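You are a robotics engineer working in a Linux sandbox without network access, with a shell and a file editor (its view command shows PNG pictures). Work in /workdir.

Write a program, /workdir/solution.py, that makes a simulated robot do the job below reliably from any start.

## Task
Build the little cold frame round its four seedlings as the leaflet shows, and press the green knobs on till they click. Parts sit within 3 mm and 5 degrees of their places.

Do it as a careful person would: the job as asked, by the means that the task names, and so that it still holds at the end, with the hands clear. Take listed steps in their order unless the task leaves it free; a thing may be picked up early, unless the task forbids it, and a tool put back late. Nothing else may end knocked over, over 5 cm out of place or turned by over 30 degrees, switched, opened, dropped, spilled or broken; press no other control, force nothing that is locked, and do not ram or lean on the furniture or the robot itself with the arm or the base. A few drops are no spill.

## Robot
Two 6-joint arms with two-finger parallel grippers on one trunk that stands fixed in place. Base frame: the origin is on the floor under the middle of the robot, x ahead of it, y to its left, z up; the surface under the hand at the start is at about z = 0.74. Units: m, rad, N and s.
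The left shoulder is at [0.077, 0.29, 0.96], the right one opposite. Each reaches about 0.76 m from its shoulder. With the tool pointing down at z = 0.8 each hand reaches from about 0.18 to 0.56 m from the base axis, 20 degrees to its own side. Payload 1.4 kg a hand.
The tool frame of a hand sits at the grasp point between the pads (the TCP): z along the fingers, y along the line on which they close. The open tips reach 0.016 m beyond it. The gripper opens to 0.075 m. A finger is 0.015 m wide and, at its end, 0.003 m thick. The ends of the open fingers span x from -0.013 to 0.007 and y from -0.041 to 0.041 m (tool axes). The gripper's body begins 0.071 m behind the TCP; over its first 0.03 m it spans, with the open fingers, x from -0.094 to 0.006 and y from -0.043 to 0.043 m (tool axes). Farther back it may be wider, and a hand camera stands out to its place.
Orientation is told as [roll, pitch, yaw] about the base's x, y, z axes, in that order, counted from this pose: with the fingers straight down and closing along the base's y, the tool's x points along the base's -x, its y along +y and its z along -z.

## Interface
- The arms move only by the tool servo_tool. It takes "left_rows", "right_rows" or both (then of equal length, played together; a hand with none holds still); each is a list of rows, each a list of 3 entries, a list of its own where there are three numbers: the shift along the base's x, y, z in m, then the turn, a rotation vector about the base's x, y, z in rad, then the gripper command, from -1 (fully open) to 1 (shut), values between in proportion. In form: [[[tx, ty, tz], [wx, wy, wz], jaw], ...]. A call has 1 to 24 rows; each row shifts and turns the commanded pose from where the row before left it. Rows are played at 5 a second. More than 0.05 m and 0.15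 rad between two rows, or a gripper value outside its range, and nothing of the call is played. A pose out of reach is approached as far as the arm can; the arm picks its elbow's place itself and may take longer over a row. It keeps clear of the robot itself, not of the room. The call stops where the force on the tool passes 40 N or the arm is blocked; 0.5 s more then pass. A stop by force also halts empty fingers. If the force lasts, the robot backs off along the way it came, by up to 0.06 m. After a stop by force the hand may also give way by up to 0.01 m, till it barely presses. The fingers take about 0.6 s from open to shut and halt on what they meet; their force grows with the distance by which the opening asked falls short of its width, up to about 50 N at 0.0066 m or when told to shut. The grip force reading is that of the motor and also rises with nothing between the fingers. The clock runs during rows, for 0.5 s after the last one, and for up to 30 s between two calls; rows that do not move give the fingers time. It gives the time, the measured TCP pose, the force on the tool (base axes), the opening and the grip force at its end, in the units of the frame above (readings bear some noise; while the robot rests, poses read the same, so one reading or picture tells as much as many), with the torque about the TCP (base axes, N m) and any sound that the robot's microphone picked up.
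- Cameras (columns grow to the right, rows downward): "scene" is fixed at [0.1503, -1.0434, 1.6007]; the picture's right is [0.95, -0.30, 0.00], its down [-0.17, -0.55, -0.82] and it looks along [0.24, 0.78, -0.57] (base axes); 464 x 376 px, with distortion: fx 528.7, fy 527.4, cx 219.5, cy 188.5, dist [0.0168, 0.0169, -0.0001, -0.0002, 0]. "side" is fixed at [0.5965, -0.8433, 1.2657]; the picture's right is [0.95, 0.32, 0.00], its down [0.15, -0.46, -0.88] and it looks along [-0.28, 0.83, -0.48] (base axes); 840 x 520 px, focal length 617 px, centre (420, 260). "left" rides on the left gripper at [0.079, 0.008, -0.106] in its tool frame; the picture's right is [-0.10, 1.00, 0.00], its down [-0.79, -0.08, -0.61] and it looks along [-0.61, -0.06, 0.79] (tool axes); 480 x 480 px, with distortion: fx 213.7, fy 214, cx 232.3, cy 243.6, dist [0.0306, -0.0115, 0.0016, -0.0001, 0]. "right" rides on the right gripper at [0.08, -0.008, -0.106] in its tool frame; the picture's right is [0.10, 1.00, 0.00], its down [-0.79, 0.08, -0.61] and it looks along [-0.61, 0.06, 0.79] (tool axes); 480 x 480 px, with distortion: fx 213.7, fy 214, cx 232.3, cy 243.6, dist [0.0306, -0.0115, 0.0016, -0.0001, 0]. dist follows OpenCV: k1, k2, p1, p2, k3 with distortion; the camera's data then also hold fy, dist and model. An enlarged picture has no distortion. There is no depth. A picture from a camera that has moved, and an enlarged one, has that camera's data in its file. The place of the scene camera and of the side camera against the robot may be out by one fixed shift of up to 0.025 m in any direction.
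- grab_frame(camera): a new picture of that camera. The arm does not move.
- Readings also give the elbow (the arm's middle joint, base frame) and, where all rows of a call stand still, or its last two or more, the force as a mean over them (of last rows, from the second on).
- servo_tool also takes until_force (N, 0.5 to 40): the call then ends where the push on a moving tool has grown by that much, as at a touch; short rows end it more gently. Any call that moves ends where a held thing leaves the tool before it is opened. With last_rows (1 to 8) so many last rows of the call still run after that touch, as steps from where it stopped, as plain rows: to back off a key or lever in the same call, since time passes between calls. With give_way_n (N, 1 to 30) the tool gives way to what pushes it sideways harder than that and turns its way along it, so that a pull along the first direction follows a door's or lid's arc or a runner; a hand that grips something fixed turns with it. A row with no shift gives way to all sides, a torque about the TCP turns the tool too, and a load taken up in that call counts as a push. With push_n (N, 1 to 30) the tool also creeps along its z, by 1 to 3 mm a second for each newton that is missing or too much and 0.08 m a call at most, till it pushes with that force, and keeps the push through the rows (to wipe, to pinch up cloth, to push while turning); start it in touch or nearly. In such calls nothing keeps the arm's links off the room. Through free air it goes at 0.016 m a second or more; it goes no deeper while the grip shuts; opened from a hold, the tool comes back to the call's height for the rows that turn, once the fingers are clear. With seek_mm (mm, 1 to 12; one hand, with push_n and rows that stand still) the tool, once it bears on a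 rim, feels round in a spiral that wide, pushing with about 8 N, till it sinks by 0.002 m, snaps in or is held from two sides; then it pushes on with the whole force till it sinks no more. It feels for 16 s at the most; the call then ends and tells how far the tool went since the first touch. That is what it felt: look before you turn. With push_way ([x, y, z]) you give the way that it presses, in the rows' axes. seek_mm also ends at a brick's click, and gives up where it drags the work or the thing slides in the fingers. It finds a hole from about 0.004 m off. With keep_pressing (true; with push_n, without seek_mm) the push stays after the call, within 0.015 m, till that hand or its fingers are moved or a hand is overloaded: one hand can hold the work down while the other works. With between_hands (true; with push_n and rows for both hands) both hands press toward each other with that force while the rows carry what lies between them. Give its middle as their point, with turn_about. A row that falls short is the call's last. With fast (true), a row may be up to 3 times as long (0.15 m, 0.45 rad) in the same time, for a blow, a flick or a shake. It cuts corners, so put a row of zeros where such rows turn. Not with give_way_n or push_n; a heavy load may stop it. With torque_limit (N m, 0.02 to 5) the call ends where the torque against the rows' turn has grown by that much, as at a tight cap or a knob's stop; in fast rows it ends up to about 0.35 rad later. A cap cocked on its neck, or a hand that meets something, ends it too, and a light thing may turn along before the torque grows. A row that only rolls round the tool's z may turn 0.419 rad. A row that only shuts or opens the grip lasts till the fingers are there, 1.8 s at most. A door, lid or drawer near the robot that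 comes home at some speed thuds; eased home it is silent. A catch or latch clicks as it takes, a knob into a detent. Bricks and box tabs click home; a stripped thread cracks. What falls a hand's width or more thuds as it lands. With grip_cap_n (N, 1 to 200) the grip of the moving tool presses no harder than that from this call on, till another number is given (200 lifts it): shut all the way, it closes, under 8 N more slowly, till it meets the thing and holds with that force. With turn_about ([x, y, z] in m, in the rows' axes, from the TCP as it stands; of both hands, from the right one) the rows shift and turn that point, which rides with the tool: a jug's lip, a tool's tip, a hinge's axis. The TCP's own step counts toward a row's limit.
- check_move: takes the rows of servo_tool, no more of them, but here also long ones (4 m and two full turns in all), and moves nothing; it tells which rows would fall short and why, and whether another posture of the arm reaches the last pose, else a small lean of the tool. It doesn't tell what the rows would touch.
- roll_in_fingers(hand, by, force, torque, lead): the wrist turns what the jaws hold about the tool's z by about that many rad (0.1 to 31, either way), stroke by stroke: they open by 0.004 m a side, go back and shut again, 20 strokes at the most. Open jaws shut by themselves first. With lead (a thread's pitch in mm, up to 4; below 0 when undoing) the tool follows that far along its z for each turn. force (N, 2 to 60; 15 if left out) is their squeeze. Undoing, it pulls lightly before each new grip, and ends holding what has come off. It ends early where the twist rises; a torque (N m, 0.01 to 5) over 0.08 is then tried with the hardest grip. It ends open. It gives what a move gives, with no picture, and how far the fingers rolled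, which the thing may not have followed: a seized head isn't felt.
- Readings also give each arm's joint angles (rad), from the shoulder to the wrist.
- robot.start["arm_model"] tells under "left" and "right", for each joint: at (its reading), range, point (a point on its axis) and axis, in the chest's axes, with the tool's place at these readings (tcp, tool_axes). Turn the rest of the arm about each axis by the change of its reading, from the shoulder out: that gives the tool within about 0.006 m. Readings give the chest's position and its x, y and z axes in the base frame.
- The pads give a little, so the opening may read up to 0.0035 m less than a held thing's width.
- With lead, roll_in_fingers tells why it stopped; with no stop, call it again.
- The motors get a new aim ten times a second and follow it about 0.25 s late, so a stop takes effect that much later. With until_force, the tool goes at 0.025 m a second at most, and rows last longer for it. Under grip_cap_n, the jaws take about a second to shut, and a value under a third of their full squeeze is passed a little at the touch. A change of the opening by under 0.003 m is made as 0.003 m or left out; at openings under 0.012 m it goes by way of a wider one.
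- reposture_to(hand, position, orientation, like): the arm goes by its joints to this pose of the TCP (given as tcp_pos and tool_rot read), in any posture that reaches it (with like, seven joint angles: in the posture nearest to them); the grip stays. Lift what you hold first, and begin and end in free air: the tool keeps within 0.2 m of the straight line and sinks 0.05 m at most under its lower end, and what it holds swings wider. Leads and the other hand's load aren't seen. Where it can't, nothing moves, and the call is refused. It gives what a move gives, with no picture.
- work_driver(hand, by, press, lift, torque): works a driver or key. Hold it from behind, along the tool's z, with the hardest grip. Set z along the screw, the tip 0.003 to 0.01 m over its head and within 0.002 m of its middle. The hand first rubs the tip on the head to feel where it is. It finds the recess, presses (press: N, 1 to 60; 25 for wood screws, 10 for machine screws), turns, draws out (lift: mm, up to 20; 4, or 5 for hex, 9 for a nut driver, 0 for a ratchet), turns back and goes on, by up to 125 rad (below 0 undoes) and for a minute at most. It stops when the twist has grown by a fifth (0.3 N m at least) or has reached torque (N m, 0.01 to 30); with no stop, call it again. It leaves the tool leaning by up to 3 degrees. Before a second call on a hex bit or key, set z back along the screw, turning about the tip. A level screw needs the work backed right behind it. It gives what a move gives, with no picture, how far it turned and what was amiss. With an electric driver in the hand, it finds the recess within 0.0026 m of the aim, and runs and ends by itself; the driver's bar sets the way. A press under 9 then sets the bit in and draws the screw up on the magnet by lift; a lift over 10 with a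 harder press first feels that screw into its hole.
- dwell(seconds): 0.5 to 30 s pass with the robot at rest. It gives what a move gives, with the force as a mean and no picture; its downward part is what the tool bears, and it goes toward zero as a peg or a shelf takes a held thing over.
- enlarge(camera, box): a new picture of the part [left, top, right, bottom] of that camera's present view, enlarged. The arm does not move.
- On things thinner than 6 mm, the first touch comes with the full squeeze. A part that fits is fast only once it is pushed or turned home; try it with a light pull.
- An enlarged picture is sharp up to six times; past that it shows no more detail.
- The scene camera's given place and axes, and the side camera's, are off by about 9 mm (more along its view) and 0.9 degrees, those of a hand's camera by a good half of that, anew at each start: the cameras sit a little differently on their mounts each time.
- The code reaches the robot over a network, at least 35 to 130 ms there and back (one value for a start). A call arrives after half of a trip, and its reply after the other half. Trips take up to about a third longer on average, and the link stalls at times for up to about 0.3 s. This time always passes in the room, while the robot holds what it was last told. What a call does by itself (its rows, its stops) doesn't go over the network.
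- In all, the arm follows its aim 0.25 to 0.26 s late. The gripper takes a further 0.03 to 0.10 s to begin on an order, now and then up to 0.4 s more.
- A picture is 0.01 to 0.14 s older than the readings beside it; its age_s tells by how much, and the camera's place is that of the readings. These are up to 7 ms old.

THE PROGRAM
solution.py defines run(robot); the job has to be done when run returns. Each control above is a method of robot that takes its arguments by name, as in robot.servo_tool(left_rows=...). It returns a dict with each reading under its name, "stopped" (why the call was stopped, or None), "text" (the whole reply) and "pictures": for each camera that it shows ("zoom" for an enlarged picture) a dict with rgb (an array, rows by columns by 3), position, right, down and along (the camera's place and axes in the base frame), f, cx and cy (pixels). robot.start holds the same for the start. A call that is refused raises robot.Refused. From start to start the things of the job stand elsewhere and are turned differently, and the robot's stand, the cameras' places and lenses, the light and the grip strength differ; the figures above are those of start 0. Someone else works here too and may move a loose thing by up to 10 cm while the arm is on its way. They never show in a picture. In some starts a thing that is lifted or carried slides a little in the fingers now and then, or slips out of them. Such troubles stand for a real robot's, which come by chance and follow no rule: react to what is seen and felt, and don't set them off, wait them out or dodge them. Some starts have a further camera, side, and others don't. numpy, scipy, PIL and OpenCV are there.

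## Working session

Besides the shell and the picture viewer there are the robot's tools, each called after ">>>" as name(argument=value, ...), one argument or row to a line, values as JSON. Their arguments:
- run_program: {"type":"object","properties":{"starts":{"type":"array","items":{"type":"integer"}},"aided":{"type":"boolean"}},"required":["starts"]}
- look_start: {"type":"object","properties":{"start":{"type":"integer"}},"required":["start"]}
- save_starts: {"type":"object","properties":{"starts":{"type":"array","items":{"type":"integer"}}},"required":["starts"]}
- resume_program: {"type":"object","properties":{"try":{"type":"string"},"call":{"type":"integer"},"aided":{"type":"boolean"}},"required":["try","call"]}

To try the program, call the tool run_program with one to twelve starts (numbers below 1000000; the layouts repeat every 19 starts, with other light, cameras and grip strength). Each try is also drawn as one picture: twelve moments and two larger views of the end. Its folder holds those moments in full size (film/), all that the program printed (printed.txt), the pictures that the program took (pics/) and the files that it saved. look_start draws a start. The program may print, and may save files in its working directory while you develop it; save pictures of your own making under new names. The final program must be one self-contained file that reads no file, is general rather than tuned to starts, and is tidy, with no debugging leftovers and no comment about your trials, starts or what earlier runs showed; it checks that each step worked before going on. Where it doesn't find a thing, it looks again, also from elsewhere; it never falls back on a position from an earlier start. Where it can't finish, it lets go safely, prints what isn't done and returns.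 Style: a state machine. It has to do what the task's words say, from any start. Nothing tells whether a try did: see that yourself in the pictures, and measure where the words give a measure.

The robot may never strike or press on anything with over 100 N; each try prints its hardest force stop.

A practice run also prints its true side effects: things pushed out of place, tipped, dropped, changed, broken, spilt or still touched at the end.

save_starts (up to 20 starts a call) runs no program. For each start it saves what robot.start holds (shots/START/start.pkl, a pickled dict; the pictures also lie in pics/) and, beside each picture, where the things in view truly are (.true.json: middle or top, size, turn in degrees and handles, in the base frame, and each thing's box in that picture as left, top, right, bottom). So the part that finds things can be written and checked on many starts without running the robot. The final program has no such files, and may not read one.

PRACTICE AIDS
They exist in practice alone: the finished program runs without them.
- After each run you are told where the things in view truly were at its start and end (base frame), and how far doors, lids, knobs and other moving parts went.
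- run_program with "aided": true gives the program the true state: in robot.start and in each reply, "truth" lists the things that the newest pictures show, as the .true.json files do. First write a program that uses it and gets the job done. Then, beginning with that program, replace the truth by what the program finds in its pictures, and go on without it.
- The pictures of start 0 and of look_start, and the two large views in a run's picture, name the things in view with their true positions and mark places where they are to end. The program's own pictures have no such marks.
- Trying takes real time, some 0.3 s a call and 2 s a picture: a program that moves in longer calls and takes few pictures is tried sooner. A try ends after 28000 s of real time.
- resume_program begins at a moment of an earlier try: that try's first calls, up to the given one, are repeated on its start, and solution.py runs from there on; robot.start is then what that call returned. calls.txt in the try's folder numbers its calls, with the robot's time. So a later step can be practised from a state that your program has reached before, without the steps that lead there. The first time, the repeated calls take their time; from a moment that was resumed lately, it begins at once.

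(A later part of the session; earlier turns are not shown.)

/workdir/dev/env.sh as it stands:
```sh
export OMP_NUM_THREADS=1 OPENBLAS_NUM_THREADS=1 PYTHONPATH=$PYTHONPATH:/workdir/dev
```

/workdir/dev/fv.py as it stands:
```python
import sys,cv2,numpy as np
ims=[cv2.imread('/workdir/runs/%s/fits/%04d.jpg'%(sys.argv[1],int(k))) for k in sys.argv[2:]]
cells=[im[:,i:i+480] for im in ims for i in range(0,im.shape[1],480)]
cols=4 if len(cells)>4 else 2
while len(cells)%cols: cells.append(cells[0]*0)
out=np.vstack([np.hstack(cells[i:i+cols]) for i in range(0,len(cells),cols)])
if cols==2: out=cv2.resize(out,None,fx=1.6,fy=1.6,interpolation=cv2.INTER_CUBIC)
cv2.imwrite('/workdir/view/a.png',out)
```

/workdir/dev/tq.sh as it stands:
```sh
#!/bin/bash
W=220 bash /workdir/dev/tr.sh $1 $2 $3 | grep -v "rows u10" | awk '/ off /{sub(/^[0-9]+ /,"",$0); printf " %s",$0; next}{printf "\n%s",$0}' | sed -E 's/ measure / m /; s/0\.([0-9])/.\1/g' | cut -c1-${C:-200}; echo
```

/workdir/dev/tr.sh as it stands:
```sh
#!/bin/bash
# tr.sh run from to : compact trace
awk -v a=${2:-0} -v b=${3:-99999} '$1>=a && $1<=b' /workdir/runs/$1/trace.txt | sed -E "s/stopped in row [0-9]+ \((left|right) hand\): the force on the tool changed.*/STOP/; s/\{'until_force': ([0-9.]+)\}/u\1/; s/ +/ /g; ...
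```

```bash
cd /workdir; . dev/env.sh; python dev/fv.py 039_start75 224 226 240 241
```

```text
(no output)
```

View /workdir/view/a.png

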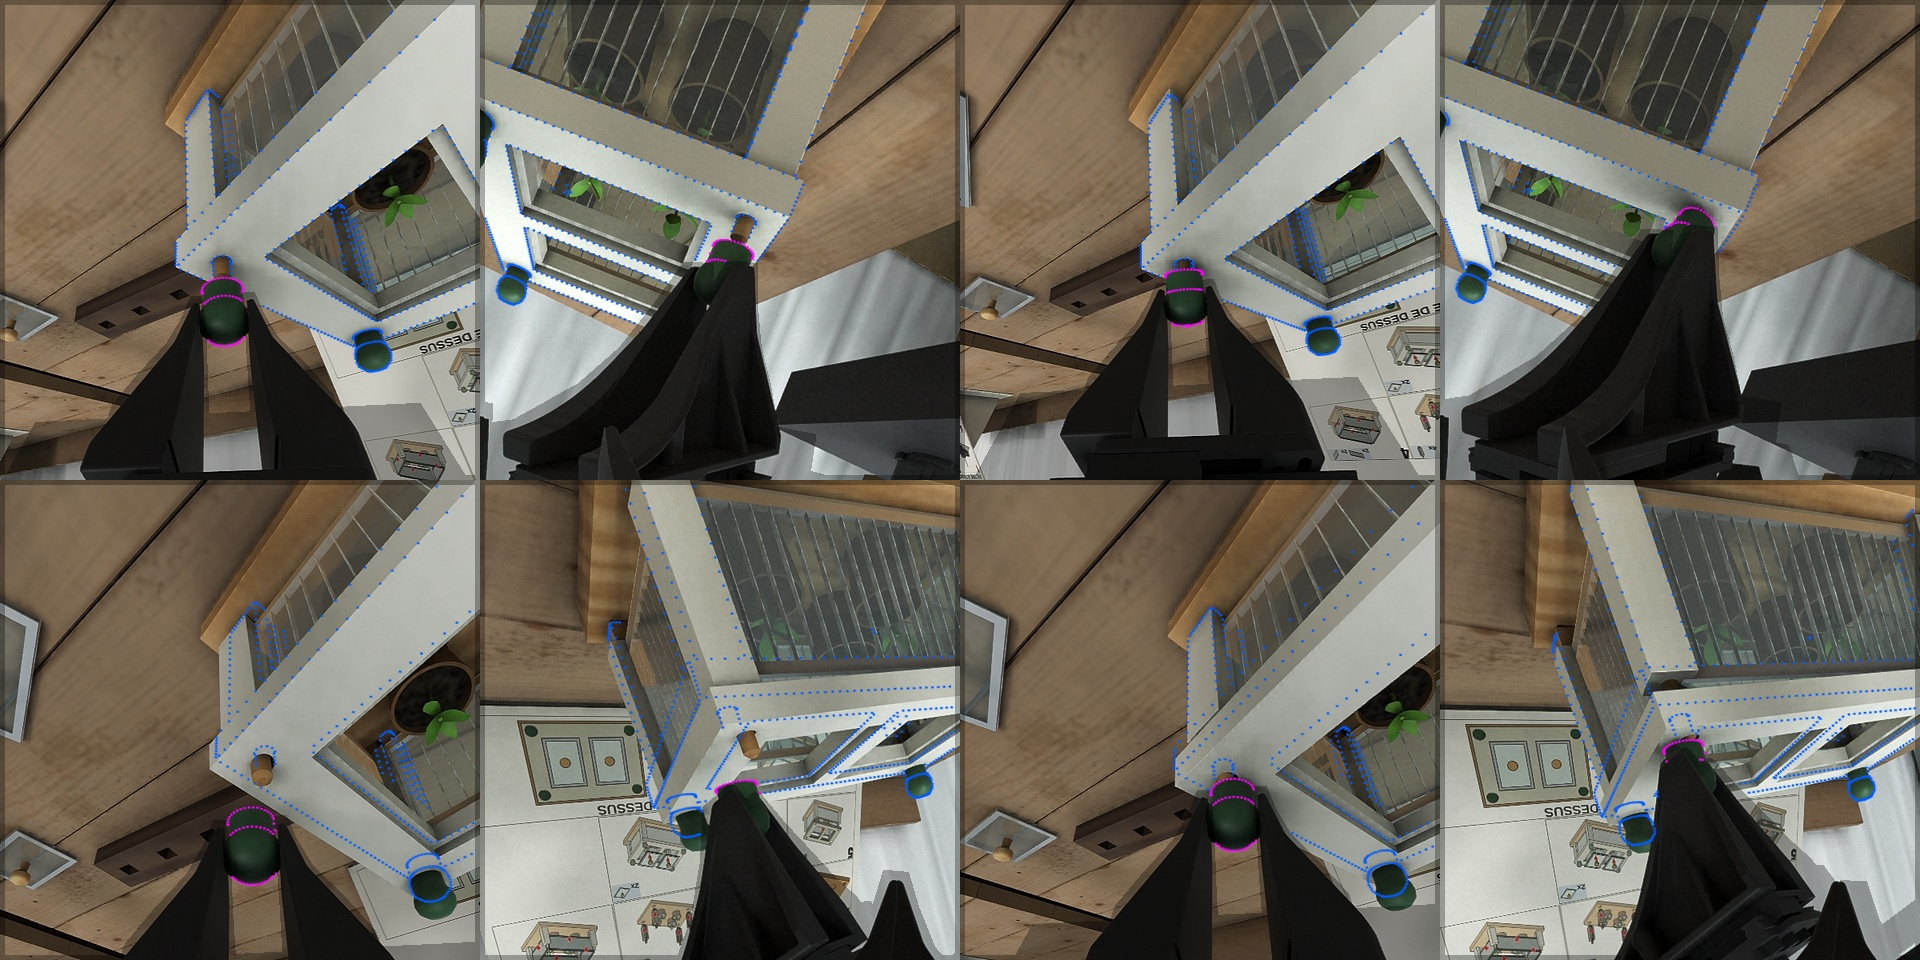

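```bash
cd /workdir; . dev/env.sh; sed -i 's|s/0\\.(\[0-9\])/.\\1/g|s/([^0-9])0\\.([0-9])/\\1.\\2/g|' dev/tq.sh; bash dev/tq.sh 039_start74 800 903 | grep -v "rows {}" | tail -22; python dev/fv.py 039_start74 249 251 252 260
```

```text
824 fit 232 m knob [.64 .8 .55 0. 0. .2 ] frame 2.4/.2 hand 1.6/.2 hand 1.3/1.9 knob .2/.4 off [2.46 .77 9.79] [ 1.54 -4.07 -.48] miss 2.6
830 fit 233 m knob [.61 .76 .45 0. 0. .16] frame 4.7/.5 hand 3.4/1.9 hand 1.5/.3 knob .6/.2 off [ .17 -.42 10.46] [-1.04 1.93 -.21] miss .5
835 fit 234 m knob [.58 .74 .64 0. 0. .18] frame 2.4/.7 hand .7/.3 hand 1.2/.3 knob .2/.8 off [ 1.63 2.96 12.84] [.06 1.21 .94] miss 3.4
838 fit 235 m knob [.59 .81 .62 0. 0. .16] frame .2/.1 hand 1.0/.1 hand 1.5/.2 knob 1.2/.6 off [ 1.46 -1.28 14.17] [-.19 -.65 .07] miss 1.9
844 fit 236 m knob [.61 .84 .7 0. 0. 0. ] frame .4/.1 hand .6/.2 hand 2.4/.3 knob .8/.2 off [-1. -.72 17.54] [-.04 -.16 -.29] miss 1.2
847 fit 237 m knob [.6 .82 .7 0. 0. .18] frame .0/.0 hand .2/.1 hand 1.5/.2 knob .5/.4 off [-1. .69 14.72] [-.11 -.06 .01] miss 1.2
848 r 1 rows u8 at [547.5, -17.5, 901.4] F [-.4, -.3, 2.4] w 20.1 g 51.0 
849 r 1 rows u8 at [554.2, -14.8, 902.4] F [-1.4, -.7, -.1] w 20.1 g 51.6 STOP
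851 fit 238 m knob [.65 .82 .54 0. 0. .24] frame .7/.0 hand .3/.1 hand 1.9/.2 knob .2/.3 off [10.64 4.85 11.42] [ 1.19 -2.84 -.06] miss 11.7
854 fit 239 m knob [.63 .8 .57 0. 0. .24] frame .4/.0 hand .3/.0 hand 1.1/.2 knob .3/1.1 off [ 8.51 3.78 11.07] [ .24 -1.82 -.01] miss 9.3
858 fit 240 m knob [.67 .83 .61 0. 0. .15] frame .5/.0 hand .5/.1 hand 1.4/.2 knob .5/.6 off [ .56 1.73 15. ] [ .38 -.56 .3 ] miss 1.8
864 fit 241 m knob [.66 .82 .63 0. 0. .2 ] frame .1/.1 hand .6/.2 hand 2.2/.1 knob .9/.4 off [-.28 -.92 16.97] [ .46 -.08 -.21] miss 1.0
868 fit 242 m knob [.63 .82 .6 0. 0. .16] frame .5/.1 hand .5/.2 hand 1.7/.1 knob .3/.4 off [ 1.38 -.49 14.16] [-.32 .3 .18] miss 1.5
869 r 1 rows u8 at [549.5, -20.0, 901.1] F [-.7, -.4, 3.5] w 20.1 g 51.4 
870 r 1 rows u8 at [554.9, -16.8, 899.6] F [-2.4, -2.3, 10.0] w 20.1 g 51.1 
872 fit 243 m knob [.64 .59 .59 0. 0. .14] frame 4.4/.3 hand 2.4/2.0 hand 2.7/2.6 knob .4/1.6 off [6.02 1.9 9.35] [ 2.8 -5.94 .32] miss 6.3
876 fit 244 m knob [.58 .72 .56 0. 0. .18] frame 1.8/.1 hand 2.9/1.4 hand 1.9/1.3 knob .4/1.0 off [ 3.11 .18 10.1 ] [ 1.62 -3.61 -.19] miss 3.1
882 fit 245 m knob [.61 .82 .67 0. 0. .21] frame 5.2/.4 hand 3.3/1.3 hand 1.6/.3 knob .8/.3 off [ 2.97 1.88 10.57] [-.91 1.98 .13] miss 3.5
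886 fit 246 m knob [.58 .77 .63 0. 0. .18] frame .7/.2 hand .8/.0 hand 1.8/.3 knob 1.9/.7 off [ 2.23 3.01 12.21] [ .18 -.35 .07] miss 3.7
892 fit 247 m knob [.65 .78 .64 0. 0. .14] frame .5/.2 hand .9/.2 hand 2.2/.1 knob 2.2/1.1 off [-3.78 .83 17.24] [-.05 .89 -.04] miss 3.9
898 fit 248 m knob [.58 .78 .67 0. 0. .18] frame .6/.0 hand .6/.1 hand 1.3/.2 knob 1.5/1.4 off [ 2.03 3.09 11.72] [ 1.18 -.94 .01] miss 3.7
```

View /workdir/view/a.png

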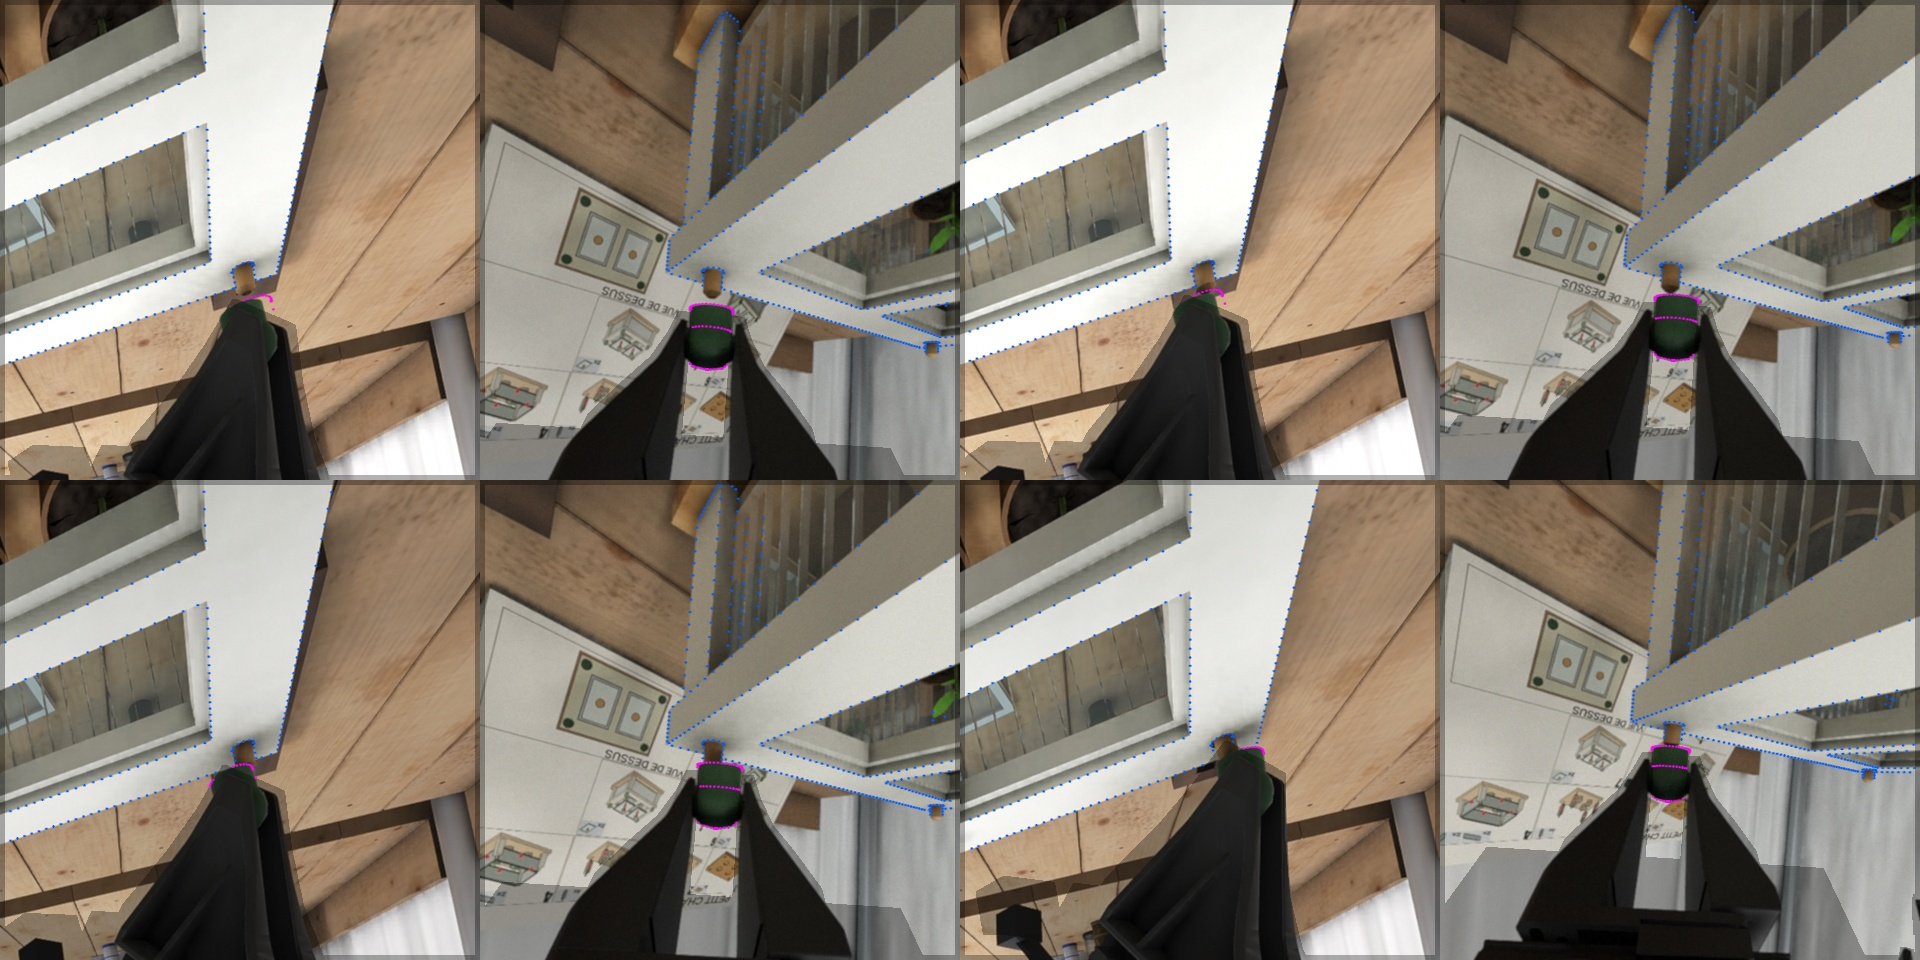

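```bash
cd /workdir; wc -l src/*.py; cat src/g_job.py
```

```text
    91 src/a_geometry.py
   303 src/b_shapes.py
   277 src/c_vision.py
   327 src/d_arm.py
   382 src/e_bench.py
   398 src/f_plan.py
   462 src/g_job.py
  2240 total
from f_plan import *

# ----------------------------------------------------------------------------
# The job, as a state machine: each state is a method that returns the next one.
# ----------------------------------------------------------------------------

SETBACKS = 10


class Lost(Trouble):
    """A thing is not where it should be."""

    def __init__(self, thing):
        super().__init__(f'the {thing.kind} is not where it should be')
        self.thing = thing


def is_flat(thing):
    return thing.kind not in ('pot', 'knob', 'lid')


def grip_doubt(thing, size=1.0):
    """How a held thing may lie otherwise between the pads."""
    sway = 0.2 if is_flat(thing) else size
    return spread(2 * size, 0.25, 2 * size, sway, 2 * size, sway, about=inverse(thing.offset))


def seat_doubt(thing):
    """How a thing may stand otherwise where it has been put."""
    return spread(1, 1, 1, 1, 1, 1 * bool(thing.shape.symmetry))


def straighten(thing):
    """A flat thing lies flat between the pads: takes the rest out of its offset in the hand."""
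    if is_flat(thing):
        tool = inverse(thing.offset)
        axis = np.eye(3)[abs(tool[:3, 1]).argmax()]
        axis *= axis @ tool[:3, 1] / abs(axis @ tool[:3, 1])
        thing.offset = inverse(stepped(tool, [*-axis * (axis @ tool[:3, 3]), *np.cross(tool[:3, 1], axis)]))


def foot_misses(thing, goal):
    """For the corners of the thing's foot: the way from where they would be at the goal to where they are."""
    corners = np.vstack(thing.shape.solids)
    foot = corners[corners[:, 2] < corners[:, 2].min() + 1 * MM] * ((1, 1, 1) if thing.shape.symmetry else (0, 0, 1))
    return carry(thing.pose, foot) - carry(goal, foot)


def level_miss(thing, goal):
    return norm(foot_misses(thing, goal)[:, :2]).max()


def sits_on(thing, seat):
    """Whether the thing is in its seat, turned any of the ways that look alike."""
    off, symmetry = inverse(seat.pose) @ thing.pose, thing.shape.symmetry or 1e-6
    turned = (heading(off) + symmetry / 2) % symmetry - symmetry / 2
    return norm(off[:3, 3]) < 3 * MM and np.hypot(lean(off), turned) < 5 * DEG


def has_clicked(arm):
    return 'snap' in arm.heard or 'click' in arm.heard


class Job(Planner):
    def __init__(self, robot):
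        super().__init__(robot)
        self.move, self.origin, self.goal, self.anchor = None, None, None, None
        self.troubles, self.surveys, self.surveyed, self.unpressed, self.lost = [], 0, False, [], []
        self.unchecked = [['pot'], ['pot', 'post'], ['lid']]

    def run(self):
        state = self.wake
        while state:
            try:
                state = state()
            except Trouble as trouble:
                self.troubles.append(trouble)
                state = self.recover if len(self.troubles) <= SETBACKS else self.give_up

    # Before the building.

    def wake(self):
        """Calibrates each arm by looking at the base from many postures."""
        for arm in self.arms:
            self.park(arm)
        sightings, tips, misfits, self.base = [], {}, np.zeros(0), None
        for arm in self.arms:
            self.find_base(arm)
            for count, _ in enumerate(self.tour(arm, self.varied_postures(arm, 7 + len(self.troubles)))):
                if arm not in tips and (seen := self.sight_fingers(arm)) is not None:
                    tips[arm] = seen
                view = self.look(arm, self.base.corners(), 25)
                pose = self.sight_base(view)
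                if pose is not None:
                    pose = pose @ turn('z', np.pi * (pose[:2, 0] @ self.base.pose[:2, 0] < 0))
                    sightings.append((arm, arm.read_joints(), inverse(view.pose) @ pose))
                if sightings and (count == 1 or count >= 6):
                    misfits = self.calibrate(sightings, tips)
            self.park(arm)
        if len(tips) < 2 or (misfits < 6).sum() < 0.8 * max(14, len(misfits)):
            raise Trouble('the arms are not calibrated')
        self.things.append(self.base)
        self.lay_out_seats()
        return self.survey

    def half_table(self, arm):
        return grid(np.arange(0.24, 0.8, 0.04), np.arange(-0.1, 0.6, 0.04) * -arm.side, [TABLE])

    def find_base(self, arm):
        middle = grid(np.arange(0.3, 0.6, 0.04), np.arange(-0.15, 0.3, 0.04), [TABLE])
        for _ in self.tour(arm, self.cover(arm, middle, 3 + len(self.troubles))):
            pose = self.sight_base(self.look(arm))
            if pose is not None:
                self.base = self.base or Thing('base', upright(pose, TABLE + BOARD * MM))
                return
        raise Trouble('the base is not to be seen')

    def survey(self):
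        """Finds whatever is not known yet, and the holders anew. Each survey looks from more places than the last."""
        self.surveys += 1
        views = []
        for arm in self.arms:
            arm.opening = 0.0
            views += [self.look(arm) for _ in self.tour(arm, self.cover(arm, self.half_table(arm), min(3 + self.surveys, 7)))]
            self.park(arm)
        for holder in [self.base] + self.racks():
            self.find_again(holder, views)
        for kind in GREENS:
            spots = Spots(kind, views)
            self.lost += [thing for thing in self.loose(kind) if thing not in self.lost and spots.votes(thing.mark()[None]) < Spots.LEAST]
        for kind in self.missing():
            self.spot(kind, views)
        if self.missing():
            raise Trouble(f'a {self.missing()[0]} is not to be seen')
        for rack in self.racks():
            if len(self.riders(rack)) > 1:
                self.check_rack(rack)
        if self.table is None:
            self.outline_table()
        for thing in list(self.lost):
            if self.seek(thing, views, [other for other in self.things if other not in self.lost]):
                self.lost.remove(thing)
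        if self.lost:
            raise Trouble(f'a {self.lost[0].kind} is not to be found')
        self.surveyed = True
        return self.choose

    # One part after another.

    def choose(self):
        self.move = None
        if not self.surveyed:
            return self.survey
        if any('pop' in arm.heard for arm in self.arms):
            self.unpressed = [seat for seat in self.seats['knob'] if seat.part]
        for arm in self.arms:
            arm.heard = ''
        kind = next((kind for kind in self.seats if self.free_seats(kind)), None)
        if self.unpressed:
            self.move = self.plan_press(self.unpressed[0])
        elif self.unchecked and not any(map(self.free_seats, self.unchecked[0])):
            return self.inspect
        elif kind:
            self.move = (self.plan_righting() or self.plan_freeing() or self.plan_slide(kind) or self.plan_clearing()
                         or self.plan_move(kind))
        return self.grasp if self.move else self.finish

    def reach(self, arm, tool, rise):
        """Takes the hand to a height above the tool pose."""
        postures = arm.posture(shift(z=np.array([0, rise])) @ tool)[0]
        self.make_way(arm, postures)
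        self.travel(arm, postures[1])

    def observe(self, arms, thing, freedom, holder, points, sure):
        return self.match([self.look(arm, points, 25) for arm in arms], thing, freedom, holder, sure)

    def sight(self, arms, thing, size=1.0):
        """Measures a thing that stands on the table or in its holder. Tells whether it is there."""
        return self.observe(arms, thing, size * holder_doubt(thing), thing.parent, thing.corners(), CERTAIN * (size >= 1))[0] >= FOUND

    def grasp(self):
        arm, thing, grasp, seat = self.move
        handling = HANDLING[thing.kind]
        arm.opening = handling_at(thing.kind, thing.pose).opening
        self.reach(arm, standing(thing.pose) @ grasp, handling.lift)
        eyes = [arm]
        if not self.sight(eyes, thing):
            eyes = [arm, self.other(arm)]
            self.watch(eyes[1], thing.corners(), 40 * DEG)
            if not self.sight(eyes, thing):
                raise Lost(thing)
        for _ in range(3):
            arm.bring(standing(thing.pose) @ grasp, until_force=12)
            self.sight(eyes, thing, 0.4)
            miss = norm((standing(thing.pose) @ grasp - arm.hand.pose)[:3, 3] * (1, 1, 0.7))
            if miss < 1.8 * MM:
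                break
        if miss > 6 * MM:
            raise Trouble(f'the {arm.name} hand does not get round the {thing.kind}')
        off = untwist(inverse(arm.hand.pose) @ thing.pose @ grasp)
        arm.grip(0.0, grip_cap_n=handling.squeeze)
        self.check_hold(arm, thing)
        if not isinstance(seat, Seat):
            return self.slide
        if seat in self.unpressed:
            self.anchor = arm.hand.pose
            return self.press
        self.origin, lift = Seat(thing.kind, standing(thing.offset), thing.parent), self.lift(thing)
        thing.parent, thing.offset = arm.hand, twist(off * (1, 0, 1, 1, 1, 1)) @ inverse(grasp)
        arm.held = thing
        self.unseat(thing)
        arm.glide([[0, 0, height, 0, 0, 0] for height in np.linspace(0, lift, int(lift / 0.04) + 2)[1:]])
        return self.carry

    def slide(self):
        arm, handle, _, goal = self.move
        holder = handle.parent or handle
        start, home = holder.pose, self.home(holder)
        self.shifts[holder] += 1
        poses = stepped(start, np.linspace(0, 1, 11)[1:, None] * step_between(start, goal.pose))
        arm.glide(step_between(arm.hand.pose, poses @ inverse(start) @ arm.hand.pose))
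        holder.offset = poses[-2]
        arm.grip(HANDLING[handle.kind].opening)
        arm.rise(HANDLING[handle.kind].lift)
        try:
            if holder is not self.base:
                self.check_rack(holder)
            elif not self.sight([arm], holder, 1.5):
                raise Lost(holder)
        finally:
            self.ways_home[holder] = inverse(holder.pose) @ home
        return self.choose

    def holds(self, arm, thing):
        """Whether the fingers are on the thing. One that is carried may have slid till they hold a narrower part of it."""
        width = HANDLING[thing.kind].width
        return max(1.5 * MM, (0.5 if arm.held else 0.8) * width - 0.5 * MM) < arm.read('width') < width + 2 * MM

    def check_hold(self, arm, thing):
        if not self.holds(arm, thing):
            raise Lost(thing)

    def turn_costs(self, seat, turns):
        """What it costs to bring the part to the seat as it is held, for each of the ways to turn it there."""
        arm, thing = self.move[:2]
        opening = HANDLING[thing.kind].width + 2 * RELEASE_GAP
        return rate(arm, seat.pose @ turns @ inverse(thing.offset), seat.hover, opening, self.fixtures(thing), 0.1)

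    def best_turn(self, seat):
        """How to turn the held part at the seat, or None if the arm can't bring it there."""
        handling = HANDLING[self.move.thing.kind]
        turns = turn('z', np.array(handling.turns) * 2 * np.pi / handling.grasps.shape[1])
        costs = self.turn_costs(seat, turns)
        return Node(turns[costs.argmin()], seat) if np.isfinite(costs.min()) else None

    def carry(self):
        arm, thing, _, seat = self.move
        self.check_hold(arm, thing)
        straighten(thing)
        self.observe([arm], thing, grip_doubt(thing), None, thing.corners(), FOUND)
        self.goal = self.best_turn(seat)
        if not self.goal:
            raise Trouble(f'the {thing.kind} can not be brought to its place as it is held')
        self.reach(arm, self.goal.pose @ inverse(thing.offset), seat.hover)
        if seat.parent:
            self.watch(self.other(arm), self.scene_points(), 35 * DEG)
        return self.insert

    def scene_points(self):
        """Corners of a box around the seat and the part that hangs over it."""
        thing, seat = self.move.thing, self.move.seat
        corners = np.vstack(thing.shape.solids)
        half = np.maximum(abs(corners[:, :2]).max(0) + 0.012, 0.055 if thing.kind == 'knob' else 0.04)
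        return carry(self.goal.pose, block(*half, (-0.01, seat.entry + min(corners[:, 2].max(), 0.05))))

    def measure(self, size=1.0):
        """Measures the part against its seat, with the cameras of both hands. Gives its matching share."""
        arm, thing, _, seat = self.move
        if arm.held:
            self.check_hold(arm, thing)
            straighten(thing)
        freedom = grip_doubt(thing, size) if arm.held else seat_doubt(thing)
        points = np.vstack([self.scene_points(), thing.corners()])
        sure = (CERTAIN if size >= 1 else CONFIRMED) if arm.held else 0.0
        share, holder_share = self.observe(self.arms if seat.parent else [arm], thing, freedom, seat.parent, points, sure)
        if seat.parent and holder_share < FOUND:
            raise Lost(seat.parent)
        return share

    def align(self, offset, tolerance):
        """Brings the held part to an offset from its seat."""
        arm, thing, _, seat = self.move
        for attempt in range(7):
            goal = offset @ self.goal.pose
            poised = norm((thing.pose - goal)[:3, 2]) < 3 * DEG and abs((thing.pose - goal)[2, 3]) < 2 * MM
            if poised and level_miss(thing, goal) < tolerance * (1 + 0.1 * attempt):
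                return
            arm.bring(goal @ inverse(thing.offset), until_force=10)
            self.measure(0.5)

    def height(self):
        """How far the part's foot is above its seat, at the highest."""
        return foot_misses(self.move.thing, self.goal.pose)[:, 2].max()

    def lower(self):
        """Lets the part down, at first only into the mouth of its seat. Tells whether it has gone all the way."""
        arm, thing, _, seat = self.move
        self.anchor = arm.hand.pose
        for level in (max(seat.entry - 7 * MM, -3 * MM), -3 * MM):
            if self.height() > max(level, 0) + 1 * MM:
                if arm.rise(level - self.height(), until_force=8) or self.height() > max(level, 0) + 4.5 * MM:
                    break
        self.measure(0.7)
        if HANDLING[thing.kind].home < self.height() < seat.entry - 3 * MM:
            arm.rise(-3 * MM - self.height(), until_force=10)
            self.measure(0.7)
        return self.height() < HANDLING[thing.kind].home and level_miss(thing, self.goal.pose) < 4 * MM

    def insert(self):
        """Tries the seat till the part goes in, each time a little farther from where the cameras have it."""
        arm, thing, _, seat = self.move
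        self.measure()
        if 'pane' in thing.kind:
            self.align(shift(z=seat.hover), 1.5 * MM)
        for attempt in range(9):
            aside = 0.3 * MM * max(attempt - 1, 0) * np.array([np.cos(2.4 * attempt), np.sin(2.4 * attempt)])
            self.align(shift(*aside, seat.entry + 3 * MM), 1.0 * MM if seat.parent and thing.kind != 'pot' else 1.4 * MM)
            if self.lower():
                return self.press if seat in self.seats['knob'] else self.release
            arm.rise(seat.entry + 5 * MM - self.height())
            if attempt % 3 == 2 and seat.parent:
                self.watch(self.other(arm), self.scene_points(), 35 * DEG, away=0.15)
            self.measure()
            if np.isinf(self.turn_costs(seat, self.goal.offset[None])):
                break
        raise Trouble(f'the {thing.kind} does not go in')

    def press(self):
        """Pushes the knob down, harder and harder, till it clicks. One that has clicked before may stay silent."""
        arm, seat = self.move.arm, self.move.seat
        for force in (6, 11, 16, 20, 24, 27, 30, 33, 35, 35):
            if has_clicked(arm) or arm.bear(force, self.anchor):
                break
        for _ in range(5):
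            if arm.load() > 3:
                arm.bear(1, self.anchor)
        if seat in self.unpressed:
            self.unpressed.remove(seat)
        elif not has_clicked(arm):
            raise Trouble('the knob does not click')
        return self.release

    def release(self):
        arm, thing, _, seat = self.move
        arm.grip(HANDLING[thing.kind].width + 2 * RELEASE_GAP)
        arm.held = None
        thing.ride(seat.parent)
        arm.rise(min(seat.hover, 0.06))
        return self.choose if seat.part is thing else self.verify

    def verify(self):
        """Checks that the part stays where it was put, from further places before it is taken to be amiss."""
        arm, thing, _, seat = self.move
        final, seen = seat in self.seats[thing.kind], False
        for elevation in (None, 55, 35):
            if elevation:
                self.watch(arm, self.scene_points(), elevation * DEG, away=0.12)
            thing.offset = seat.offset @ self.goal.offset
            seen = self.measure() >= CONFIRMED
            if seen and (not final or thing.kind == 'knob' or sits_on(thing, seat)):
                break
        else:
            raise Trouble(f'the {thing.kind} is not in its place') if seen else Lost(thing)
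        if not final:
            return self.choose
        if thing.kind == 'knob' and not has_clicked(arm):
            self.unpressed.append(seat)
        seat.part = thing
        if thing.kind == 'frame':
            self.top_out(seat)
        return self.choose

    def inspect(self):
        """Looks a finished step over with both hands. A part that has come out of its place is put in anew."""
        seats = [seat for kind in self.unchecked[0] for seat in self.seats[kind]]
        points = np.vstack([seats[0].parent.corners()] + [seat.part.corners()[::8] for seat in seats])
        for elevation, away in ((45, 0.0), (65, 0.12)):
            for arm in self.arms:
                self.watch(arm, points, elevation * DEG, away)
            views = [self.look(arm, points, 25) for arm in self.arms]
            shares = [self.match(views, seat.part, seat_doubt(seat.part), seat.parent)[0] for seat in seats]
            seats = [seat for seat, share in zip(seats, shares) if share < CONFIRMED or not sits_on(seat.part, seat)]
            if not seats:
                self.unchecked.pop(0)
                return self.choose
        thing = seats[0].part
        self.unseat(thing)
        raise Lost(thing)

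    # Setbacks, and the end.

    def refuge(self):
        """Where to put the held part down: as near as can be to where it came from, and not where that has failed."""
        thing = self.move.thing
        failed = [move.seat.pose for move in self.failures if move.thing is thing]

        def effort(stop):
            return norm((stop.pose - self.origin.pose)[:3, 3]) + any(norm((stop.pose - pose)[:3, 3]) < 0.01 for pose in failed)

        return next(filter(self.best_turn, sorted([self.origin] + self.stops(thing), key=effort)[:40]), None)

    def recover(self):
        """Frees the hand, putting a held part down, and has the table surveyed anew."""
        trouble, self.surveyed = self.troubles[-1], False
        if not self.seats:
            return self.wake
        lost = [trouble.thing] if isinstance(trouble, Lost) else []
        if self.move:
            arm, thing, _, seat = self.move
            self.failures.append(self.move)
            near_seat = norm((thing.pose - seat.pose)[:2, 3]) < 0.02
            arm.grip(arm.opening)
            if arm.held and self.holds(arm, thing):
                arm.rise(np.clip(seat.pose[2, 3] + seat.hover - thing.pose[2, 3], 0, seat.hover) * near_seat)
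                refuge = self.refuge()
                if refuge:
                    self.move = self.move._replace(seat=refuge)
                    return self.carry
            elif arm.held and near_seat:
                return self.release
            lost += [thing] * bool(arm.held)
            self.let_go(arm, thing)
        self.lost = [thing for thing in self.loose(*SEATS) if thing in self.lost + lost]
        return self.choose

    def let_go(self, arm, thing):
        """Opens the hand and takes it clear. A part that it still holds is first let down till it rests."""
        handling = HANDLING[thing.kind]
        if arm.held:
            if self.holds(arm, thing):
                arm.rise(TABLE - thing.corners()[:, 2].min(), until_force=6)
            arm.held, thing.parent, thing.offset = None, self.origin.parent, self.origin.offset
        arm.grip(handling.opening)
        arm.rise(np.clip(0.96 - arm.hand.pose[2, 3], 0, handling.lift))

    def give_up(self):
        """Lets go and tells what is left to do."""
        if self.move:
            self.let_go(*self.move[:2])
        left = [f'{len(self.free_seats(kind))} x {kind}' for kind in self.seats if self.free_seats(kind)]
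        left += ['a knob that may be loose'] * bool(self.unpressed)
        print(f'Stopped, since {self.troubles[-1]}. Not done: {", ".join(left) if self.seats else "all of it"}.')
        return self.finish

    def finish(self):
        for arm in self.arms:
            self.park(arm)
        return None


def run(robot):
    Job(robot).run()
```

```bash
cd /workdir; cat dev/suffix.py; cat dev/build.py; cat dev/ed.py
```

```text
# ---- development harness ----
import os, pickle, time, sys, builtins, traceback, json
np.set_printoptions(precision=2, suppress=True, linewidth=190)
DEV = dict(n=0, k=0, clock=0.0, out=None, fits=[], job=None)


def trace(*a):
    if DEV['out']:
        print('%4d %6.1f' % (DEV['n'], DEV['clock']), *a, file=DEV['out'], flush=True)


class Recorder:
    def __init__(self, robot):
        self.r, self.start, self.Refused = robot, robot.start, robot.Refused

    def __getattr__(self, name):
        def call(**kw):
            drop = DEV.get('drop')
            if drop and name == 'servo_tool' and drop[0].name + '_rows' in kw and drop[1] in [f.name for f in traceback.extract_stack()]:
                key, DEV['drop'] = drop[0].name + '_rows', None
                k = int(drop[2] * max(len(kw[key]) - 2, 0))
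                rows = kw[key][:k] + [[r[0], r[1], 1 - 2 * (HANDLING[drop[0].held.kind].width + 0.012) / OPEN] for r in kw[key][k:k + 2]]
                self.r.servo_tool(**{key: rows})
                reply = self.r.servo_tool(**{key: [[[0, 0, 0], [0, 0, 0], rows[-1][2]]] * 2 + [[[0, 0, 0], [0, 0, 0], 1]] * 3})
                reply['stopped'] = 'test: the held thing left the tool'
                DEV['n'] += 1
            else:
                reply = getattr(self.r, name)(**kw)
            DEV['n'] += 1
            DEV['clock'] = reply.get('clock', DEV['clock'])
            if name != 'enlarge':
                h = 'left' if 'left_rows' in kw else 'right'
                odd = [l for l in reply['text'].split('\n') if not l.startswith(('left', 'right', 'chest', 'clock', 'truth', 'stopped', 'heard'))] + [(k, reply[k]) for k in reply if not k.startswith(('left', 'right', 'chest', 'clock', 'truth', 'stopped', 'text', 'pictures'))]
                opts = {k: v for k, v in kw.items() if not k.endswith('rows')}
                if opts or reply['stopped'] or odd or DEV.get('all') or sys._getframe(3).f_code.co_name in ('grip', 'bear'):
                    trace('   ', h[0], len(kw.get(h + '_rows', [])), 'rows', opts, 'at', (np.array(reply[h + '_tcp_pos']) * 1000).round(1).tolist(), 'F', reply[h + '_wrist_force'],
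                          'w %.1f' % (reply[h + '_width'] * 1000), 'g', reply[h + '_grasp_force'], (reply['stopped'] or '')[:75], odd or '')
            return reply
        return call


def overlay(view, things, others=(), scale=1):
    im = cv2.resize((view.rgb * (0.7 + 0.3 * view.clear[..., None])).astype(np.uint8), None, fx=scale, fy=scale, interpolation=cv2.INTER_CUBIC)
    for k, t in enumerate(things):
        e = visible_edges(t, view, [o for o in others if o.kind != t.kind or norm(o.pose[:3, 3] - t.pose[:3, 3]) > .012])
        if len(e):
            for p in view.project(carry(t.pose, e[:, :3]))[0]:
                cv2.circle(im, tuple(np.clip((p + .5) * scale * 8 - 4, -1e5, 1e5).astype(int)), 5, (255, 0, 255) if k == 0 else (0, 90, 255), -1, cv2.LINE_AA, 3)
    return im


class Saver(pickle.Pickler):
    def persistent_id(self, o):
        if isinstance(o, Recorder): return ('robot',)
        if isinstance(o, Trouble): return ('trouble', str(o), getattr(o, 'thing', None))
        if isinstance(o, Shape):
            for k, s in [*SHAPES.items(), ('finger', FINGER), ('palm', PALM), ('unseen', UNSEEN.shape), ('stand', STAND.shape)]:
                if s is o: return ('shape', k)
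        if isinstance(o, type) and o.__name__ in globals() and globals()[o.__name__] is o: return ('class', o.__name__)
        if isinstance(o, np.ndarray) and o.ndim == 2 and o.shape[1] == 6 and len(o) > 3000: return ('none',)
        if isinstance(o, np.ndarray) and o.ndim >= 2 and o.shape[:2] == (480, 480) and o.dtype == np.float32 and o.ndim == 3: return ('none',)
        if isinstance(o, dict) and 'leaf' in o and 'pale' in o: return ('none',)


class Loader(pickle.Unpickler):
    robot = None
    def persistent_load(self, p):
        if p[0] == 'robot': return self.robot
        if p[0] == 'trouble': return Lost(p[2]) if p[2] else Trouble(p[1])
        if p[0] == 'shape': return {**SHAPES, 'finger': FINGER, 'palm': PALM, 'unseen': UNSEEN.shape, 'stand': STAND.shape}[p[1]]
        if p == ('class', 'Lost'): return lambda *a: Lost.__new__(Lost, *a)
        if p[0] == 'class': return globals()[p[1]]


def load(path, robot=None):
    l = Loader(open(path, 'rb')); l.robot = robot
    return l.load()


def instrument():
    global fit
    plain = fit
    def logged(freedoms, things, views, others=(), **kw):
        who = sys._getframe(1).f_code.co_name
        k = 1
        while who in ('observe', 'match', '<listcomp>'): k += 1; who = sys._getframe(k).f_code.co_name
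        quiet = who in ('sight_base', 'spot', 'sight_fingers', 'best_fit', '<lambda>')
        before = [n.offset for n in freedoms]
        if not quiet:
            DEV['k'] += 1
            with open('fits/%04d.pkl' % DEV['k'], 'wb') as f: Saver(f).dump((freedoms, things, views, list(others)))
        shares = plain(freedoms, things, views, others, **kw)
        if not quiet:
            moved = ['%s %.1f/%.1f' % (getattr(n, 'kind', 'hand')[:5], norm(untwist(inverse(b) @ n.offset)[:3]) * 1000, norm(untwist(inverse(b) @ n.offset)[3:]) / DEG) for n, b in zip(freedoms, before)]
            trace('  fit', DEV['k'], who, things[0].kind, shares, *moved)
            cv2.imwrite('fits/%04d.jpg' % DEV['k'], np.hstack([overlay(v, things, others) for v in views[:3]])[..., ::-1])
        return shares
    fit = logged
    global best_fit
    plain_best = best_fit
    def logged_best(node, starts, freedoms, things, views, others, *a):
        k = 1
        while (who := sys._getframe(k).f_code.co_name) in ('observe', 'match'): k += 1
        before = inverse(views[0].pose) @ things[0].pose
        if who == 'examine':
            DEV['k'] += 1
            with open('fits/%04d.pkl' % DEV['k'], 'wb') as f: Saver(f).dump((freedoms, things, views, list(others)))
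        shares = plain_best(node, starts, freedoms, things, views, others, *a)
        d = untwist(inverse(before) @ inverse(views[0].pose) @ things[0].pose)
        if who in ('examine', 'find_again') or norm(d[:3]) > .003 or norm(d[3:]) > .05:
            if who != 'examine': DEV['k'] += 1
            trace('  JUMP', DEV['k'], who, things[0].kind, shares, '%.1f/%.1f' % (norm(d[:3]) * 1000, norm(d[3:]) / DEG), things[0].pose[:3, 3] * 1000, things[0].pose[:3, 2])
            cv2.imwrite('fits/%04d.jpg' % DEV['k'], np.hstack([overlay(v, things, others) for v in views[:3]])[..., ::-1])
        return shares
    best_fit = logged_best
    def wrap(name):
        method = getattr(Job, name)
        def state(self):
            m = self.move
            trace('STATE', name, *([m.arm.name, m.thing.kind, m.thing.pose[:3, 3] * 1000, 'to', (m.seat.pose[:3, 3] * 1000).round(), 'tilt %.0f' % (180 - lean(m.grasp) / DEG)] if name == 'grasp' else []))
            with open('snaps/%d.pkl' % DEV['n'], 'wb') as f: Saver(f).dump((name, DEV['n'], self))
            if name == 'choose' and self.seats and any(k in STOP_AFTER and not self.free_seats(k) and self.unchecked[0][-1] != k for k in self.seats): return None
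            if name == 'carry' and m.seat in self.seats[m.thing.kind]:
                n = len(self.seats[m.thing.kind]) - len(self.free_seats(m.thing.kind))
                rng = np.random.default_rng()
                if n in DROPS.get(m.thing.kind, []):
                    DROPS[m.thing.kind].remove(n)
                    DEV['drop'] = (m.arm, 'travel' if rng.random() < .8 else 'align', rng.random())
            try: return method(self)
            except Trouble as t:
                trace('TROUBLE', t); print(DEV['n'], name, 'trouble:', t); raise
        state.__name__ = name
        setattr(Job, name, state)
    for name in STATES:
        if hasattr(Job, name): wrap(name)
    def after(name, note):
        method = getattr(Job, name)
        def noted(self, *a, **k):
            r = method(self, *a, **k); note(self, r, *a); return r
        setattr(Job, name, noted)
    def note_measure(self, r, *a):
        t = self.move.thing; e = step_between(self.goal.pose, t.pose)
        trace('      off', e[:3] * 1000, e[3:] / DEG, 'miss %.1f' % (level_miss(t, self.goal.pose) * 1000))
    after('measure', note_measure)
    glide = Arm.glide
    def noted_glide(self, steps, **k):
        a = self.frames(self.joints)[3]; r = glide(self, steps, **k)
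        with open('glides.txt', 'a') as f: print(DEV['n'], self.side, int(bool(r)), *np.round(np.array(steps)[-1] * 1000, 2), *np.round(step_between(a, self.frames(self.joints)[3]) * 1000, 2), file=f)
        return r
    Arm.glide = noted_glide
    def note_cal(self, r, sightings, tips):
        trace('  calibrate', r.round(1), self.base.pose[:2, 3] * 1000)
        pickle.dump(([(a.name, q, s) for a, q, s in sightings], {a.name: t for a, t in tips.items()}, {a.name: a.given_mount for a in self.arms}), open('cal.pkl', 'wb'))
    after('calibrate', note_cal)
    seek = Job.seek
    def noted_seek(self, thing, views, others):
        with open('fits/seek%d.pkl' % DEV['n'], 'wb') as f: Saver(f).dump((self, thing, views, others))
        r = seek(self, thing, views, others)
        trace('  seek', thing.kind, r, thing.pose[:3, 3] * 1000, 'lean %.0f' % (lean(thing.pose) / DEG), bool(thing.parent)); return r
    Job.seek = noted_seek
    take = Spots.take_best
    def noted_take(self, *a):
        r = take(self, *a); trace('  green', r[0] * 1000, '%.2f' % r[1]); return r
    Spots.take_best = noted_take
    after('spot', lambda self, r, kind, *a: trace('  spot', kind, [(t.pose[:2, 3] * 1000).round().tolist() for t in self.all(kind)]))


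STATES = 'wake survey choose grasp slide carry insert press release verify recover relocate inspect give_up finish'.split()
STOP_AFTER, RESUME, AT, DROPS = [], None, None, {}


def run(robot):
    os.makedirs('fits', exist_ok=True); os.makedirs('snaps', exist_ok=True)
    DEV['out'] = open('trace.txt', 'w'); t0 = time.time()
    instrument()
    robot = Recorder(robot)
    if RESUME:
        name, DEV['n'], job = load(RESUME, robot)
        for arm in job.arms:
            if not hasattr(arm, 'first_joints'): arm.errors[GIVE] -= USUAL_GIVE; arm.first_joints = None
            errors, arm.errors = arm.errors, 0 * arm.errors
            arm.postures = arm.sample_postures(); arm.errors = errors
        for k, v in dict(origin=None, anchor=None, troubles=[], surveys=1, surveyed=True, unpressed=[], failures=[], shifts=collections.Counter(), grooves=collections.defaultdict(float), lost=[], ways_home={}, table=None, unchecked=[u for u in [['pot'], ['pot', 'post'], ['lid']] if not job.seats or job.free_seats(u[-1])]).items():
            job.__dict__.setdefault(k, v)
        for a in job.arms: a.__dict__.setdefault('heard', '')
        if job.table is None and job.all('leaflet'): job.outline_table()
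        job.wake = getattr(job, AT or name)
    else:
        job = Job(robot)
    DEV['job'] = job
    try:
        job.run()
    except Exception:
        traceback.print_exc(file=sys.stdout, limit=-4)
    print('done', {k: sum(s.part is not None for s in v) for k, v in job.seats.items()}, 'real %.0f cpu %.0f' % (time.time() - t0, time.process_time()))
import glob,re,sys
src=''.join(re.sub(r'^from [a-z]_\w+ import \*\n','\n',open(f).read()) for f in sorted(glob.glob('/workdir/src/[a-z]_*.py')))
for extra in sys.argv[1:]: src+=(extra+'\n') if '=' in extra else open(f'/workdir/dev/{extra}.py').read()
open('/workdir/solution.py','w').write(src); compile(src,'solution.py','exec'); print(src.count('\n'),'lines')
def sub(p,a,b):
    p='/workdir/src/'+[f for f in __import__('os').listdir('/workdir/src') if f.startswith(p+'_')][0] if len(p)==1 else p
    s=open(p).read(); assert a in s,(p,a); open(p,'w').write(s.replace(a,b))
def cut(p,a,b,new):
    p='/workdir/src/'+[f for f in __import__('os').listdir('/workdir/src') if f.startswith(p+'_')][0] if len(p)==1 else p
    s=open(p).read(); i=s.index(a); j=s.index(b,i+1) if b else len(s); open(p,'w').write(s[:i]+new+s[j:])
```

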